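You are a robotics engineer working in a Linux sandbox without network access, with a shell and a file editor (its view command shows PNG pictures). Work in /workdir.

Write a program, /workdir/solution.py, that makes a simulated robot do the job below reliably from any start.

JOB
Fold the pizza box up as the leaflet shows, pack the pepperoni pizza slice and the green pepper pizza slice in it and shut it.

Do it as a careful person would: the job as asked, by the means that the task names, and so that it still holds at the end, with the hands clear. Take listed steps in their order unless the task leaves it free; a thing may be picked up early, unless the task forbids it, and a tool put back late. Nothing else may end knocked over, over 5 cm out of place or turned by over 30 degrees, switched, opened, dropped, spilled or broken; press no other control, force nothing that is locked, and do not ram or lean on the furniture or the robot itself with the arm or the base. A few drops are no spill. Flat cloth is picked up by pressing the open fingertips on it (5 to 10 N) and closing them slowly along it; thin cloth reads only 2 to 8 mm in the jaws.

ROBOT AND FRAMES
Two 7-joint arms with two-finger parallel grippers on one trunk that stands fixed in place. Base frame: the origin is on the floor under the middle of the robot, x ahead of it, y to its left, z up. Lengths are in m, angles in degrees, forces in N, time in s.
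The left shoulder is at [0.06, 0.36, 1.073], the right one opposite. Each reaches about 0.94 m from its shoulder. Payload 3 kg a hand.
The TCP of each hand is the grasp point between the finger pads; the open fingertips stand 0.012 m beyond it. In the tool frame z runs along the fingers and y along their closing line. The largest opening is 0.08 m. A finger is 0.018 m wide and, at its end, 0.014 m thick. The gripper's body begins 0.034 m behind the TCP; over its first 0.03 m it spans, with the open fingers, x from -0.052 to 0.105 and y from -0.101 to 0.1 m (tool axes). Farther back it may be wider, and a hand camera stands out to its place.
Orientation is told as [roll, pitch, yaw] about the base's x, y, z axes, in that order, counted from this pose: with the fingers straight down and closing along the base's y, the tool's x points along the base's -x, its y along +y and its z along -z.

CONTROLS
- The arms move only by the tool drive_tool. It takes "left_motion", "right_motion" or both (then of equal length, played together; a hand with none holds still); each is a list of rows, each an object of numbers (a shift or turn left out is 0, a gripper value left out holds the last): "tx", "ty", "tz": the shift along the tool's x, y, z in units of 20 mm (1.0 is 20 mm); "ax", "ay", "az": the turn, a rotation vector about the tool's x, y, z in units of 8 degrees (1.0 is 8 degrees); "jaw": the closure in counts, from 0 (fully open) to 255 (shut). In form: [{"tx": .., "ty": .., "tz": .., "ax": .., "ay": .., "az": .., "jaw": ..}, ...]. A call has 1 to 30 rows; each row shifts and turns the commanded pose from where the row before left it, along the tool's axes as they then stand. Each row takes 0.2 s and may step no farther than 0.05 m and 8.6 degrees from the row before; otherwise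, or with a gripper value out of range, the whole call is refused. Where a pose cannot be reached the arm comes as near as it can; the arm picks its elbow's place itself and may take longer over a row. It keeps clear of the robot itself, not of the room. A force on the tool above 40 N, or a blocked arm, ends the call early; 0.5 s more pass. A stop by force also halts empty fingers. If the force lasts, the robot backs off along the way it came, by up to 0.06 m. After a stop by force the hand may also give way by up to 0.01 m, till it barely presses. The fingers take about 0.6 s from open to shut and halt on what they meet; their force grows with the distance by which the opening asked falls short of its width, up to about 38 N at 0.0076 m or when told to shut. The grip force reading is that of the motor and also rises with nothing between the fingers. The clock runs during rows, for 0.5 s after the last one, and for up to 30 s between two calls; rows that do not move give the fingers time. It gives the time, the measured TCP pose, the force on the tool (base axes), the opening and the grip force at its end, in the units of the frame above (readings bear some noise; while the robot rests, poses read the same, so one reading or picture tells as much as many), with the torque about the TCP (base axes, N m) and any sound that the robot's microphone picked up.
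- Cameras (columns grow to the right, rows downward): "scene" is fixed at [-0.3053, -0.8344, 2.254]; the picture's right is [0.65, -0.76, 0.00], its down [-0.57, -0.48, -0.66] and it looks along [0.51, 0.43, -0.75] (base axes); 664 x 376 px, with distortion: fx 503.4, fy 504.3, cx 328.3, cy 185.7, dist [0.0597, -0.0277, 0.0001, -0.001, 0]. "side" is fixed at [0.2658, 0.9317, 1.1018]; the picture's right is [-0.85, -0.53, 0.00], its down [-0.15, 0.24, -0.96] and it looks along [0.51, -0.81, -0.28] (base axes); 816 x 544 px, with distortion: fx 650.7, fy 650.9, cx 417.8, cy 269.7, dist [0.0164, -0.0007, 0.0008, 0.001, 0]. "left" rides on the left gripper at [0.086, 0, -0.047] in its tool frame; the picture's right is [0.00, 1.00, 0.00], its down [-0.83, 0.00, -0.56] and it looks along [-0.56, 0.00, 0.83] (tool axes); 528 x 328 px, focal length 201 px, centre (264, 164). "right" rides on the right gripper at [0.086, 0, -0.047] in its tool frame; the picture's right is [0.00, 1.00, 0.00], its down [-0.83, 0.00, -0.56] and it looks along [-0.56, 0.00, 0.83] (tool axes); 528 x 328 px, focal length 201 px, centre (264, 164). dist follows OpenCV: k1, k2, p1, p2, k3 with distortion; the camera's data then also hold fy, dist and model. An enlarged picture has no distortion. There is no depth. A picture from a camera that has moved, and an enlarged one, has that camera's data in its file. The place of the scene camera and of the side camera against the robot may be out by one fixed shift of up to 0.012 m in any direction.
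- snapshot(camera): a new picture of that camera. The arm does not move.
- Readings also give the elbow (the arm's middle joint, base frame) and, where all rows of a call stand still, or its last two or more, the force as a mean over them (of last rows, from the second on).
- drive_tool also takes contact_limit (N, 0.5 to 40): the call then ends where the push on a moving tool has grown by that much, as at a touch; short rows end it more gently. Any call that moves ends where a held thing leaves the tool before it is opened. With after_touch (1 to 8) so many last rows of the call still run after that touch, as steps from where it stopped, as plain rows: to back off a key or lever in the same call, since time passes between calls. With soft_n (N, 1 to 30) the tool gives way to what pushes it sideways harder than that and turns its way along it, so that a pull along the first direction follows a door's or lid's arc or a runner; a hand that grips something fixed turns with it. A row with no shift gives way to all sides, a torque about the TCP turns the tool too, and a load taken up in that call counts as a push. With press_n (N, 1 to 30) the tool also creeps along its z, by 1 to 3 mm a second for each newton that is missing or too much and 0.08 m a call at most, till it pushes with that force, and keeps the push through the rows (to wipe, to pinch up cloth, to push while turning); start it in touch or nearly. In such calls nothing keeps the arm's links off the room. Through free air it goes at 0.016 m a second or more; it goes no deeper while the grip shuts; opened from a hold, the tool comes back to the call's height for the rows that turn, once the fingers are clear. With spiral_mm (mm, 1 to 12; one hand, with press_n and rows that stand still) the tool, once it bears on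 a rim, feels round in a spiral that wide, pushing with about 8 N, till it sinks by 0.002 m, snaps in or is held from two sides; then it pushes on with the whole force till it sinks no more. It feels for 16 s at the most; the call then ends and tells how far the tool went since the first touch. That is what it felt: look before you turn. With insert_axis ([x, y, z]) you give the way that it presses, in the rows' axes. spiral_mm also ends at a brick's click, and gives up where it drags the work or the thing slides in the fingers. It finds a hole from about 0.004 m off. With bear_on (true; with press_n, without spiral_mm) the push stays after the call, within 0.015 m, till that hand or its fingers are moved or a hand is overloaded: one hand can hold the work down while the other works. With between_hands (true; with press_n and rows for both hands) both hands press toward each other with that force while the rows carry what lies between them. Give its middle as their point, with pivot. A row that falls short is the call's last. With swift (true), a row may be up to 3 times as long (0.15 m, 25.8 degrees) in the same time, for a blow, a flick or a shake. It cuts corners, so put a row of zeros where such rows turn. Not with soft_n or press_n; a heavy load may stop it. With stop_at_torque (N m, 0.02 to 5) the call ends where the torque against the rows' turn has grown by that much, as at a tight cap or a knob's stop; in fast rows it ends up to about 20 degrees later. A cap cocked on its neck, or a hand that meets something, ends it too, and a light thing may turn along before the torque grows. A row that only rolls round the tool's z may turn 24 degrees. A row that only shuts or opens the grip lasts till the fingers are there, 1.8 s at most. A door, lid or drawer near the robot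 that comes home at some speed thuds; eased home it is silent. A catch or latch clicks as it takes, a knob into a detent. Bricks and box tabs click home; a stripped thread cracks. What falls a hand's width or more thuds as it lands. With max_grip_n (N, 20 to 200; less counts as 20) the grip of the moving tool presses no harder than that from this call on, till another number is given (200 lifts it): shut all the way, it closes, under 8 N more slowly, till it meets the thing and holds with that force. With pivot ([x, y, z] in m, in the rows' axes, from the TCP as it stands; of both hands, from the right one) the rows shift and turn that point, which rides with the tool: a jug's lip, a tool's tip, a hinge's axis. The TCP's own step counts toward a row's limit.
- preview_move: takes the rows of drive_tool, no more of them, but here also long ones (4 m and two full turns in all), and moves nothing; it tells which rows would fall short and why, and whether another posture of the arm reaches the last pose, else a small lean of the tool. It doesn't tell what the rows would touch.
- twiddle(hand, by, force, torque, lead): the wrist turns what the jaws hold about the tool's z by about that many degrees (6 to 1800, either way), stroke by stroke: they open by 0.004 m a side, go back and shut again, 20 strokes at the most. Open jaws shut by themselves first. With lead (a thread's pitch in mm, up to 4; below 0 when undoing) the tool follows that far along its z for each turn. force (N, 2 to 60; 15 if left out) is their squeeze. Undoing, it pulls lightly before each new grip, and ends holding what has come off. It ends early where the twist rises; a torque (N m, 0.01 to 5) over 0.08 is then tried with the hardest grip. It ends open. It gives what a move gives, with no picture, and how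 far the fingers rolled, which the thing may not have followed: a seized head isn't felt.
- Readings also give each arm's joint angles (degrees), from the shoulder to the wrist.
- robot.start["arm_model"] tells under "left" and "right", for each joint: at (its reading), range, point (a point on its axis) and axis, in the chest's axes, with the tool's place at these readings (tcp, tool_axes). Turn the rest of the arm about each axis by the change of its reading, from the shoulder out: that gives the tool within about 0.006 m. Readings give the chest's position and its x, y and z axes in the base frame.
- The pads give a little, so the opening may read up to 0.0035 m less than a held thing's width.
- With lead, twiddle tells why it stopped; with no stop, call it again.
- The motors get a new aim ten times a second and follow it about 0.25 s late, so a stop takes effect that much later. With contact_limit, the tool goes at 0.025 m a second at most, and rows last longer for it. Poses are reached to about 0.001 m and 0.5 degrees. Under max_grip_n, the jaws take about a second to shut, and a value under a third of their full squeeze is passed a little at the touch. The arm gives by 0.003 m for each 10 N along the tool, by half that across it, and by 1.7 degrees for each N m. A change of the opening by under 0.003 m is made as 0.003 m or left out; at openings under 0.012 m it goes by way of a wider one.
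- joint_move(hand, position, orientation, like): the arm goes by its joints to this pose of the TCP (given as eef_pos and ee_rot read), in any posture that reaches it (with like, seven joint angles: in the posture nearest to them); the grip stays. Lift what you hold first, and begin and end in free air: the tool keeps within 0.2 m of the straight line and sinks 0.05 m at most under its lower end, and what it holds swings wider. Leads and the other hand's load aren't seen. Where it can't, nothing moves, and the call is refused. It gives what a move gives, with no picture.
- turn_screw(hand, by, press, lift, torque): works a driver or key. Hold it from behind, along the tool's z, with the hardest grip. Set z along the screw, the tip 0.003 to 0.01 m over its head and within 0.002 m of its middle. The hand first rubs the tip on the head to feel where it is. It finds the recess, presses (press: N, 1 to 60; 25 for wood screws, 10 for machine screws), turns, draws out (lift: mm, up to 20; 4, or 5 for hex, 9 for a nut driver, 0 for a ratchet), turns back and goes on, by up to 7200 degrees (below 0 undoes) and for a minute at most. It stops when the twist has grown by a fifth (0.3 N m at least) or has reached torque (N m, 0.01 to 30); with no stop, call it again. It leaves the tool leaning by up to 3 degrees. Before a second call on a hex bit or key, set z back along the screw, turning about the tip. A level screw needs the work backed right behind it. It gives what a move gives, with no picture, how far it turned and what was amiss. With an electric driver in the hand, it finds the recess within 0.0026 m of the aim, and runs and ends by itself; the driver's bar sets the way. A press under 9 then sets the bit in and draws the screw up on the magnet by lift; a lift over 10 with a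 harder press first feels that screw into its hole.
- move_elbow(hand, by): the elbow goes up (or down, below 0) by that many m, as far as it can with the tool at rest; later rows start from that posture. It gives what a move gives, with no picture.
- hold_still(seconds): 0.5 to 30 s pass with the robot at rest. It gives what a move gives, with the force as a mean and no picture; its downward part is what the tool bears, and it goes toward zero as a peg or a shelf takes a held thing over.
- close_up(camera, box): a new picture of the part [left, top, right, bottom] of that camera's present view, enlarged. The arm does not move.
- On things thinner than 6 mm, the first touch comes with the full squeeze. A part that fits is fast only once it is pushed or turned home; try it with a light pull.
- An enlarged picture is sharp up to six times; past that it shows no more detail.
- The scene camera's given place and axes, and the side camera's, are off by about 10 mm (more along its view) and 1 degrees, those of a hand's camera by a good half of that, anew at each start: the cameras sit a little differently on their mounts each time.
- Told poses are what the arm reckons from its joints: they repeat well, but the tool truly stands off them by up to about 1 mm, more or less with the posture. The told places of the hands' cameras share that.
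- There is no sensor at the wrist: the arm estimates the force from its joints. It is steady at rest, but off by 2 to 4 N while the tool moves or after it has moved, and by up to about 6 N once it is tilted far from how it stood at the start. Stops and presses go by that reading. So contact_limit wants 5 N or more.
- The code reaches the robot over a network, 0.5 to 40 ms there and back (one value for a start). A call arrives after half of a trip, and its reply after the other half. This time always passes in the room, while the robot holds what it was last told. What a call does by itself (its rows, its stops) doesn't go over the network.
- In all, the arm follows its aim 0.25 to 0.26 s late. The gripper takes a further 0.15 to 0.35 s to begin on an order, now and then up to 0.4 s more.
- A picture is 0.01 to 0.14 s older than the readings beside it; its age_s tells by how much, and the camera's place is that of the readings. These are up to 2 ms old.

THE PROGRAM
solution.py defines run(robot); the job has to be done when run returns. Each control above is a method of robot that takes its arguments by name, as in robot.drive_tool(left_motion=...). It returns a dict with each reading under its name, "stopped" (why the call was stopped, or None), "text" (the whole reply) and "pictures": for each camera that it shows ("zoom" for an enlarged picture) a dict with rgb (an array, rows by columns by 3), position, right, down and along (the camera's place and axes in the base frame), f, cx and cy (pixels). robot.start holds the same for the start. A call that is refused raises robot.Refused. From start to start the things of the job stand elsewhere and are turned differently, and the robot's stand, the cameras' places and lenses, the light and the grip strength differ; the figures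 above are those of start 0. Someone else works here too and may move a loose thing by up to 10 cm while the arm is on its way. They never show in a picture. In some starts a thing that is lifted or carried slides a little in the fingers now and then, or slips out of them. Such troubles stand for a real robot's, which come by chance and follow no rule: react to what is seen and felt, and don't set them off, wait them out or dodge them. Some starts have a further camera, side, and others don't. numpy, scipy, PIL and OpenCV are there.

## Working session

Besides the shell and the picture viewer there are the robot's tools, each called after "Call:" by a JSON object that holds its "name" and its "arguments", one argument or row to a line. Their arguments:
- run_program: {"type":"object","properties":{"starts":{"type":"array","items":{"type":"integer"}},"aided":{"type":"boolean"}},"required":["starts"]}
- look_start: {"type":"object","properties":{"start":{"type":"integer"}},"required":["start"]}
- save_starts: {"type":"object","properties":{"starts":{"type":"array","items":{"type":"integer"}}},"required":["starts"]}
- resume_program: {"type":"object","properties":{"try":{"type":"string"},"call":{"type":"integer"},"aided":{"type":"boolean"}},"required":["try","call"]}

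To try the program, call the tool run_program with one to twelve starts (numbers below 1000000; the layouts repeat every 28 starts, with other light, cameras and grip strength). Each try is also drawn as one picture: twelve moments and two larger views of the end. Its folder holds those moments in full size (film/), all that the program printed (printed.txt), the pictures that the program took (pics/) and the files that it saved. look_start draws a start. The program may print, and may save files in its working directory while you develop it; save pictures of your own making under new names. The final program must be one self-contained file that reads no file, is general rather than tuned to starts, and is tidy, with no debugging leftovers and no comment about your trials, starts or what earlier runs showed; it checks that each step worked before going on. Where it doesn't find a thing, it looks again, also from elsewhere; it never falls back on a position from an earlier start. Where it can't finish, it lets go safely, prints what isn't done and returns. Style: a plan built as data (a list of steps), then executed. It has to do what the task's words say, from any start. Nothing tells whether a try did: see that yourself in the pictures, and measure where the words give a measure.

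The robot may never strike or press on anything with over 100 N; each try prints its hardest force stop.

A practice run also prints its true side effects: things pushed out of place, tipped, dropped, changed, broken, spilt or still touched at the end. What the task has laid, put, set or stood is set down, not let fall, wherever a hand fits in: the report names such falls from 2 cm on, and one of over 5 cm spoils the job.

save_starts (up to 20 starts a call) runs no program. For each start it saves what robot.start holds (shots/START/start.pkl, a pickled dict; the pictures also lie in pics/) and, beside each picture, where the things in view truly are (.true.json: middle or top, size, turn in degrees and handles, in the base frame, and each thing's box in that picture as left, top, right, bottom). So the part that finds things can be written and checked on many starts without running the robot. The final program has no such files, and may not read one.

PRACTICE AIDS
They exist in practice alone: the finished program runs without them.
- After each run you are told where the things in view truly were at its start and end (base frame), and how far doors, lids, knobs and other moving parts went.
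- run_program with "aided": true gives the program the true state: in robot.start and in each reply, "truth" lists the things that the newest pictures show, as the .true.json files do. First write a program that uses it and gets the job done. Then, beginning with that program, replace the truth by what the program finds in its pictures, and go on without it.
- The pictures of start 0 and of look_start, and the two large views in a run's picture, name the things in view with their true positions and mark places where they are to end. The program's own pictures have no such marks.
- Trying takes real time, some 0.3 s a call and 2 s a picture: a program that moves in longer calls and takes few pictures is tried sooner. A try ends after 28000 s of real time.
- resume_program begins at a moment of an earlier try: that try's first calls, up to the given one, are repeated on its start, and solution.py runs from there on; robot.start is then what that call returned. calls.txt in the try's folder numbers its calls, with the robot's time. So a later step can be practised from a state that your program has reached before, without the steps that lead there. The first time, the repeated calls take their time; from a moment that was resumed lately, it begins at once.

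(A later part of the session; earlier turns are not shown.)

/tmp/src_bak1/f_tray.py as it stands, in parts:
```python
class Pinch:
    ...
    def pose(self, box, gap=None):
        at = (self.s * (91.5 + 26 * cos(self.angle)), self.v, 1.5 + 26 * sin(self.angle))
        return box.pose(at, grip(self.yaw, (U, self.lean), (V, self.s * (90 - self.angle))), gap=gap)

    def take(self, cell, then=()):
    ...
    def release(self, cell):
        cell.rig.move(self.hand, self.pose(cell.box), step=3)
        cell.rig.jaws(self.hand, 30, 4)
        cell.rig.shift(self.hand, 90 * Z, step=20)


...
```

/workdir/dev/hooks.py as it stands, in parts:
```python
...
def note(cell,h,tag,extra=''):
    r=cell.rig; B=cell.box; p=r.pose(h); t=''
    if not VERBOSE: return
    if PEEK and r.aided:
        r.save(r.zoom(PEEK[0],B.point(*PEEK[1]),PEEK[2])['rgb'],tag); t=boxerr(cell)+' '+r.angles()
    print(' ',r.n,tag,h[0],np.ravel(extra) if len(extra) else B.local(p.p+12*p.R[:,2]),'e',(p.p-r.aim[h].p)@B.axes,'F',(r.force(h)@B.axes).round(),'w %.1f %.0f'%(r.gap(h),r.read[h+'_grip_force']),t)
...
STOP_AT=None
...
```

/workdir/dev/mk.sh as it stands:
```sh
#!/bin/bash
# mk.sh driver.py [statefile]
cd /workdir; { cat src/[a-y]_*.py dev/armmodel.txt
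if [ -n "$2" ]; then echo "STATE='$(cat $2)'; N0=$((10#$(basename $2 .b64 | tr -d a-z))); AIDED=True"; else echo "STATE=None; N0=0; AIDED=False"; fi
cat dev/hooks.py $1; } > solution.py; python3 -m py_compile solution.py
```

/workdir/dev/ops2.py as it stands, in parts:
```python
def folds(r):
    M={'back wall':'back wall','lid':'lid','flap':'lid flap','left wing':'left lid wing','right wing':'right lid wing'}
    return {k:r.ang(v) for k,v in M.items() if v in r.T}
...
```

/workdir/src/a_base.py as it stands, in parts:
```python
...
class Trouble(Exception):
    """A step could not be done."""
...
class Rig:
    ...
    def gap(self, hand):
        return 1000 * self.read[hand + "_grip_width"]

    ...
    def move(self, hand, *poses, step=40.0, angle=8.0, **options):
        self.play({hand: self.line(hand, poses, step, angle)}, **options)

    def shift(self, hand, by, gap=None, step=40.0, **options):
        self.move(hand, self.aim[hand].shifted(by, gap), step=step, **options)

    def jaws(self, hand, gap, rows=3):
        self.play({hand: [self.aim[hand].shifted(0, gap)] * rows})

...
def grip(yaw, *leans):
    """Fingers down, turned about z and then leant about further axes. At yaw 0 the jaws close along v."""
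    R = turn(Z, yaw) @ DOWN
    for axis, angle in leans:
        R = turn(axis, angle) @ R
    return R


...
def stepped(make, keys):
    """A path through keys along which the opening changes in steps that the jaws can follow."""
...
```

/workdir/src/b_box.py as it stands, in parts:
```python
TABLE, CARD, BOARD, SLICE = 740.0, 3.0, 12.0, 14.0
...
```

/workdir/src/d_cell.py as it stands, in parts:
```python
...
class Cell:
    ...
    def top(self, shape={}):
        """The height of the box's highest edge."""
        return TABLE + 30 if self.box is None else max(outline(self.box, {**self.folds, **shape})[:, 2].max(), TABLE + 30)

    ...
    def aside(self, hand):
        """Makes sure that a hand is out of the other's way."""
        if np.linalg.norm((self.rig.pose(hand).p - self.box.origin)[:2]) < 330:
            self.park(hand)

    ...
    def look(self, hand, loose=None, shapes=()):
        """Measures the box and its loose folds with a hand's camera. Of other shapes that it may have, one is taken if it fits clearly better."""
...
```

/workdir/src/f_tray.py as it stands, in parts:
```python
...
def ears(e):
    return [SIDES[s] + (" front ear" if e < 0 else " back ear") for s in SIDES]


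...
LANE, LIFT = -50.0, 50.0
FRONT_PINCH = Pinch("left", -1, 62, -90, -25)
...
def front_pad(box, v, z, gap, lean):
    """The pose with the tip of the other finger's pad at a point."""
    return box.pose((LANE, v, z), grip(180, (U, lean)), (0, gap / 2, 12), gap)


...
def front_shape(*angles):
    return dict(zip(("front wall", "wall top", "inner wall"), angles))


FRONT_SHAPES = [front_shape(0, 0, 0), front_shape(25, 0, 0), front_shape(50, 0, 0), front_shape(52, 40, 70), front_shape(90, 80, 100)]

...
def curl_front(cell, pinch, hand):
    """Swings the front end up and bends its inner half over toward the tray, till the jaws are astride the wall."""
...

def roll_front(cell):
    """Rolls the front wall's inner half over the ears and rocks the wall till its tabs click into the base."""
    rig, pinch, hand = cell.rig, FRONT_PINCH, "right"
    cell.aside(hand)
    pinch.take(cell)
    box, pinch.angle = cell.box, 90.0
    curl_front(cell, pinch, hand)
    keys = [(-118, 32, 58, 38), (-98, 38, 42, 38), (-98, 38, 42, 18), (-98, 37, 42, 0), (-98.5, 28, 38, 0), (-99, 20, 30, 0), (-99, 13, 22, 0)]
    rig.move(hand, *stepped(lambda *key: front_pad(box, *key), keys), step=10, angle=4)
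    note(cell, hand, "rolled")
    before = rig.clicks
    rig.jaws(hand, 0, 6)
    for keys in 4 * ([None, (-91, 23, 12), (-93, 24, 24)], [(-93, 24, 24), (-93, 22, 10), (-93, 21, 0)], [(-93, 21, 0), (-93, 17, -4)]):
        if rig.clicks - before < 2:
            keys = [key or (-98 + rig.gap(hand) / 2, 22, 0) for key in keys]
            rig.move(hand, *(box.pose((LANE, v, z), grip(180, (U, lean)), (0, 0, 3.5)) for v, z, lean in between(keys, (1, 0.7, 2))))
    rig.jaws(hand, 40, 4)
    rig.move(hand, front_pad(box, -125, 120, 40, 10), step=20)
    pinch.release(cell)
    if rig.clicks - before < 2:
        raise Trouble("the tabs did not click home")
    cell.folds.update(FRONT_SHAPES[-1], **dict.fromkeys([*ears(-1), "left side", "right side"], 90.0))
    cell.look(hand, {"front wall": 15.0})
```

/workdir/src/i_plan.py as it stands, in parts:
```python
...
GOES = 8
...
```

```bash
cd /workdir && python3 - <<'E'
s=open('src/f_tray.py').read()
i=s.index('def roll_front(cell):')
s=s[:i]+'''def lock_front(cell, hand):
    """Rocks the pinched wall till its tabs click into the base: first widely, then with the palm on its top. Gives whether they did."""
    rig, before = cell.rig, cell.rig.clicks
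    widely = [(-91, 23, 12), (-93, 24, 24), (-93, 22, 10), (-93, 21, 0), (-93, 17, -4)]
    palming = [(-93, 7.5, lean) for lean in (-8, 8, -8, 8, -8, 0)]

    def at(v, z, lean):
        return cell.box.pose((LANE, v, z), grip(180, (U, lean)), (0, 0, 3.5))

    for height, keys in 3 * ((22, widely), (11.5, palming)):
        rig.move(hand, at(-99 + rig.gap(hand) / 2, height, 0), step=2)
        rig.jaws(hand, 0, 6)
        for key in keys:
            rig.move(hand, at(*key), step=1, angle=2)
            note(cell, hand, key)
            if rig.clicks - before >= 2:
                return True
        rig.jaws(hand, rig.gap(hand) + 4.5, 4)
    return False


def roll_front(cell):
    """Rolls the front wall's inner half over the ears and locks it."""
    rig, pinch, hand = cell.rig, FRONT_PINCH, "right"
    cell.aside(hand)
    pinch.take(cell)
    box, pinch.angle = cell.box, 90.0
    curl_front(cell, pinch, hand)
    keys = [(-118, 32, 58, 38), (-98, 38, 42, 38), (-98, 38, 42, 18), (-98, 37, 42, 0), (-98.5, 28, 38, 0), (-99, 20, 30, 0), (-99, 13, 22, 0)]
    rig.move(hand, *stepped(lambda *key: front_pad(box, *key), keys), step=10, angle=4)
    note(cell, hand, "rolled")
    locked = lock_front(cell, hand)
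    rig.shift(hand, max(0, TABLE + 24 - rig.aim[hand].p[2]) * Z, step=3)
    rig.jaws(hand, 40, 4)
    rig.move(hand, front_pad(box, -125, 120, 40, 10), step=20)
    pinch.release(cell)
    if not locked:
        raise Trouble("the tabs did not click home")
    cell.folds.update(FRONT_SHAPES[-1], **dict.fromkeys([*ears(-1), "left side", "right side"], 90.0))
    cell.look(hand, {"front wall": 15.0})
'''
s=s.replace('''    rig.shift(hand, max(0, TABLE + 24 - rig.aim[hand].p[2]) * Z, step=3)
''','')
open('src/f_tray.py','w').write(s)
E
cat > dev/e46.py <<'E'
VERBOSE=1; PEEK=('scene',(-30,-90,40),110); STOP_AT='raise'; GOES=3
E
dev/mk.sh dev/e46.py runs/086_start1/state329.b64
```

```text
(no output)
```

Call:
{"name": "resume_program", "arguments": {
  "try": "086_start1",
  "call": 329,
  "aided": true
}}

```text
start 1: the program ran to its end; ended at 771 s after 50 calls; force stops 2, the hardest at 44 N; side effects: none; picture: runs/091_start1/film.png
truly, at the start (base frame, m): pizza box middle [0.642, 0.087, 0.741], turned -3.0 degrees; pepperoni pizza slice middle [0.618, -0.292, 0.761], turned -115.0 degrees; pizza box inside top [0.642, 0.088, 0.743], turned -3.0 degrees; green pepper pizza slice middle [0.759, -0.367, 0.761], turned -120.0 degrees; pizza box left back ear middle [0.532, 0.212, 0.741], turned to 0.0 degrees (shut 90.0, open 0.0); pizza box back wall middle [0.648, 0.207, 0.741], turned to -0.0 degrees (shut 90.0, open 0.0); pizza box left side middle [0.526, 0.092, 0.741], turned to 0.0 degrees (shut 90.0, open 0.0); pizza box left lid wing middle [0.548, 0.331, 0.741], turned to 0.0 degrees (shut 90.0, open 0.0); pizza box lid middle [0.653, 0.323, 0.741], turned to 0.0 degrees (shut 90.0, open 0.0); pizza box right back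 ear middle [0.763, 0.201, 0.741], turned to 0.0 degrees (shut 90.0, open 0.0); pizza box right side middle [0.757, 0.081, 0.741], turned to 0.0 degrees (shut 90.0, open 0.0); pizza box left front ear middle [0.521, -0.03, 0.741], turned to -0.0 degrees (shut 90.0, open 0.0); serving board middle [0.688, -0.329, 0.746], turned -118.0 degrees; pizza box front wall middle [0.636, -0.034, 0.741], turned to -0.0 degrees (shut 90.0, open 0.0); pizza box wall top middle [0.635, -0.061, 0.741], turned to -0.0 degrees (shut 90.0, open 0.0); pizza box right lid wing middle [0.759, 0.321, 0.741], turned to 0.0 degrees (shut 90.0, open 0.0)
truly, at the end (base frame, m): pizza box middle [0.575, 0.139, 0.742], turned -3.0 degrees; pepperoni pizza slice middle [0.618, -0.292, 0.761], turned -115.0 degrees; pizza box inside top [0.575, 0.141, 0.743], turned -3.0 degrees; green pepper pizza slice middle [0.759, -0.367, 0.761], turned -120.0 degrees; pizza box right side middle [0.667, 0.134, 0.766], turned to 88.8 degrees (shut 90.0, open 0.0); pizza box right back ear middle [0.646, 0.232, 0.766], turned to 83.6 degrees (shut 90.0, open 0.0); pizza box wall top middle [0.57, 0.046, 0.79], turned to 79.8 degrees (shut 90.0, open 0.0); pizza box right front ear middle [0.633, 0.042, 0.766], turned to 89.6 degrees (shut 90.0, open 0.0); pizza box inner wall middle [0.57, 0.05, 0.767], turned to 99.2 degrees (shut 90.0, open 0.0); pizza box back wall middle [0.582, 0.26, 0.742], turned to -0.2 degrees (shut 90.0, open 0.0); pizza box front wall middle [0.57, 0.043, 0.766], turned to 89.5 degrees (shut 90.0, open 0.0); pizza box left back ear middle [0.516, 0.239, 0.766], turned to 84.2 degrees (shut 90.0, open 0.0); pizza box left side middle [0.484, 0.144, 0.766], turned to 89.7 degrees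 (shut 90.0, open 0.0); pizza box left front ear middle [0.508, 0.049, 0.766], turned to 89.6 degrees (shut 90.0, open 0.0); pizza box right lid wing middle [0.694, 0.373, 0.742], turned to 0.1 degrees (shut 90.0, open 0.0); box leaflet middle [0.976, 0.227, 0.873], turned -82.0 degrees
truly, parts that move: pizza box left back ear turns from 90 (shut) to 0 (open) degrees: 0 at the start, 0 to 84.3 on the way, 84.2 at the end; pizza box back wall turns from 90 (shut) to 0 (open) degrees: -0 at the start, -0.3 to 0.2 on the way, -0.2 at the end; pizza box left side turns from 90 (shut) to 0 (open) degrees: 0 at the start, 0 to 89.8 on the way, 89.7 at the end; pizza box left lid wing turns from 90 (shut) to 0 (open) degrees: 0 at the start, 0 to 0.1 on the way, 0.1 at the end; pizza box lid turns from 90 (shut) to 0 (open) degrees: 0 at the start, -0.1 to 0.2 on the way, 0.1 at the end; pizza box right back ear turns from 90 (shut) to 0 (open) degrees: 0 at the start, 0 to 83.7 on the way, 83.6 at the end; pizza box right side turns from 90 (shut) to 0 (open) degrees: 0 at the start, 0 to 88.9 on the way, 88.8 at the end; pizza box left front ear turns from 90 (shut) to 0 (open) degrees: -0 at the start, -0 to 90.9 on the way, 89.6 at the end
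```

```bash
cd /workdir && cat $(ls -d runs/* | tail -1)/log.txt | cut -c1-260
```

```text
STATE 329 roll the front wall over the ears and lock it
LOOK 332 l [575. 139.  -3.] moved 1.1 err [ 1.   1.4 -0.3] [80  1] fwall=51 innerwall=73 Lbear=86 Lfear=86 Lside=85 Rbear=86 Rfear=86 Rside=77 walltop=33 | fwall=52 innerwall=68 Lbear=84 Lfear=87 Lside=85 Rbear=84 Rfear=85 Rside=83 walltop=38
  342 rolled r [-49.  -87.7  15. ] e [1.  0.3 2. ] F [-1.  0.  3.] w 22.6 3 err [-0.6  0.7 -0.2] fwall=90 innerwall=107 Lbear=84 Lfear=90 Lside=90 Rbear=84 Rfear=90 Rside=87 walltop=52
  346 (-91, 23, 12) r [-49.2 -90.1  15.4] e [ 0.8 -0.6  0.8] F [ 2. -0.  2.] w 12.1 21 err [-0.8 -1.7 -0.3] fwall=90 innerwall=120 Lbear=84 Lfear=90 Lside=90 Rbear=84 Rfear=90 Rside=88 walltop=60
  348 (-93, 24, 24) r [-50.2 -89.7  16.6] e [-0.2  0.1  0.5] F [3. 3. 3.] w 16.4 21 err [-0.3 -0.1 -0. ] fwall=90 innerwall=120 Lbear=84 Lfear=90 Lside=90 Rbear=84 Rfear=90 Rside=88 walltop=59
  350 (-93, 22, 10) r [-50.  -92.1  14.5] e [ 0.1 -0.5  0.9] F [-1.  1.  4.] w 11.7 21 err [-0.3  0.1 -0. ] fwall=90 innerwall=118 Lbear=84 Lfear=90 Lside=90 Rbear=84 Rfear=90 Rside=88 walltop=62
  352 (-93, 21, 0) r [-50.  -93.8  13.5] e [ 0.  -0.8  1. ] F [-2. -3.  6.] w 9.0 21 err [-0.3  0.1 -0. ] fwall=90 innerwall=117 Lbear=84 Lfear=90 Lside=90 Rbear=84 Rfear=90 Rside=88 walltop=63
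  354 (-93, 17, -4) r [-49.8 -94.4  13.2] e [ 0.2 -0.9  4.7] F [-5. -6. 11.] w 9.4 21 err [-0.5  0.1 -0. ] fwall=90 innerwall=116 Lbear=84 Lfear=90 Lside=90 Rbear=84 Rfear=90 Rside=88 walltop=63
  359 (-93, 7.5, -8) r [-48.9 -94.6   6.3] e [ 1.1 -0.6  7.2] F [-5. -7. 18.] w 10.5 22 err [-0.9 -0.3 -0.3] fwall=90 innerwall=110 Lbear=84 Lfear=90 Lside=90 Rbear=84 Rfear=90 Rside=88 walltop=70
  361 (-93, 7.5, 8) r [-48.3 -92.1   5.9] e [ 1.6 -0.1  6.8] F [-3. -4. 14.] w 10.9 21 err [-0.9 -0.3 -0.3] fwall=90 innerwall=112 Lbear=84 Lfear=90 Lside=90 Rbear=84 Rfear=90 Rside=88 walltop=68
SOUND 362 heard: click, click
  363 (-93, 7.5, -8) r [-48.3 -94.4   5.3] e [ 1.7 -0.5  6.2] F [-3. -7. 15.] w 10.5 21 err [-0.9 -0.3 -0.3] fwall=90 innerwall=100 Lbear=84 Lfear=90 Lside=90 Rbear=84 Rfear=90 Rside=89 walltop=80
STOP 364 drive_tool stopped in row 1 (right hand): the force on the tool passed  [(array([1., 1., 1.]), 34.7)]
Could not roll the front wall over the ears and lock it: stopped in row 1 (right hand): the force on the tool passed its limit at 40 N (the readings are from after the stop); the commanded pose is now the measured one.
STATE 377 roll the front wall over the ears and lock it
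MERIT [ 68.  81.  85. 107.  32. 228.]
LOOK 379 l [576. 140.  -3.] moved 2.3 err [0.2 1.  0.1] [243   3] fwall=88 innerwall=100 Lbear=86 Lfear=86 Lside=85 Rbear=86 Rfear=86 Rside=77 walltop=72 | fwall=90 innerwall=99 Lbear=84 Lfear=90 Lside=90 Rbear=84 Rfear=90 Rside=89 walltop=80
STATE 379 raise the back wall and the lid
ENOUGH
```

```bash
cd /workdir && python3 - <<'E'
def sub(p,old,new):
    s=open(p).read(); assert old in s,(p,old); open(p,'w').write(s.replace(old,new))
p='src/f_tray.py'
sub(p,'''FRONT_SHAPES = [front_shape(0, 0, 0), front_shape(25, 0, 0), front_shape(50, 0, 0), front_shape(52, 40, 70), front_shape(90, 80, 100)]''',
'''LOCKED = {**front_shape(90, 80, 100), **dict.fromkeys([*ears(-1), "left side", "right side"], 90)}
FRONT_SHAPES = [front_shape(0, 0, 0), front_shape(25, 0, 0), front_shape(50, 0, 0), front_shape(52, 40, 70), LOCKED]''')
sub(p,'''    cell.folds.update(FRONT_SHAPES[-1], **dict.fromkeys([*ears(-1), "left side", "right side"], 90.0))''','''    cell.folds.update(LOCKED)''')
sub(p,'''            note(cell, hand, key)
            if rig.clicks - before >= 2:
                return True
        rig.jaws(hand, rig.gap(hand) + 4.5, 4)
    return False
''','''            note(cell, hand, key)
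            if rig.clicks - before >= 2:
                break
        rig.move(hand, rig.pose(hand), step=2)
        rig.jaws(hand, rig.gap(hand) + 4.5, 4)
        if rig.clicks - before >= 2:
            return True
    return False
''')
sub(p,'''    rig.jaws(hand, 40, 4)
    rig.move(hand, front_pad(box, -125, 120, 40, 10), step=20)
''','''    rig.shift(hand, 6 * Z, step=3)
    rig.jaws(hand, 40, 4)
    rig.move(hand, front_pad(box, -125, 120, 40, 10), step=20)
''')
E
dev/mk.sh dev/full.py
```

```text
(no output)
```

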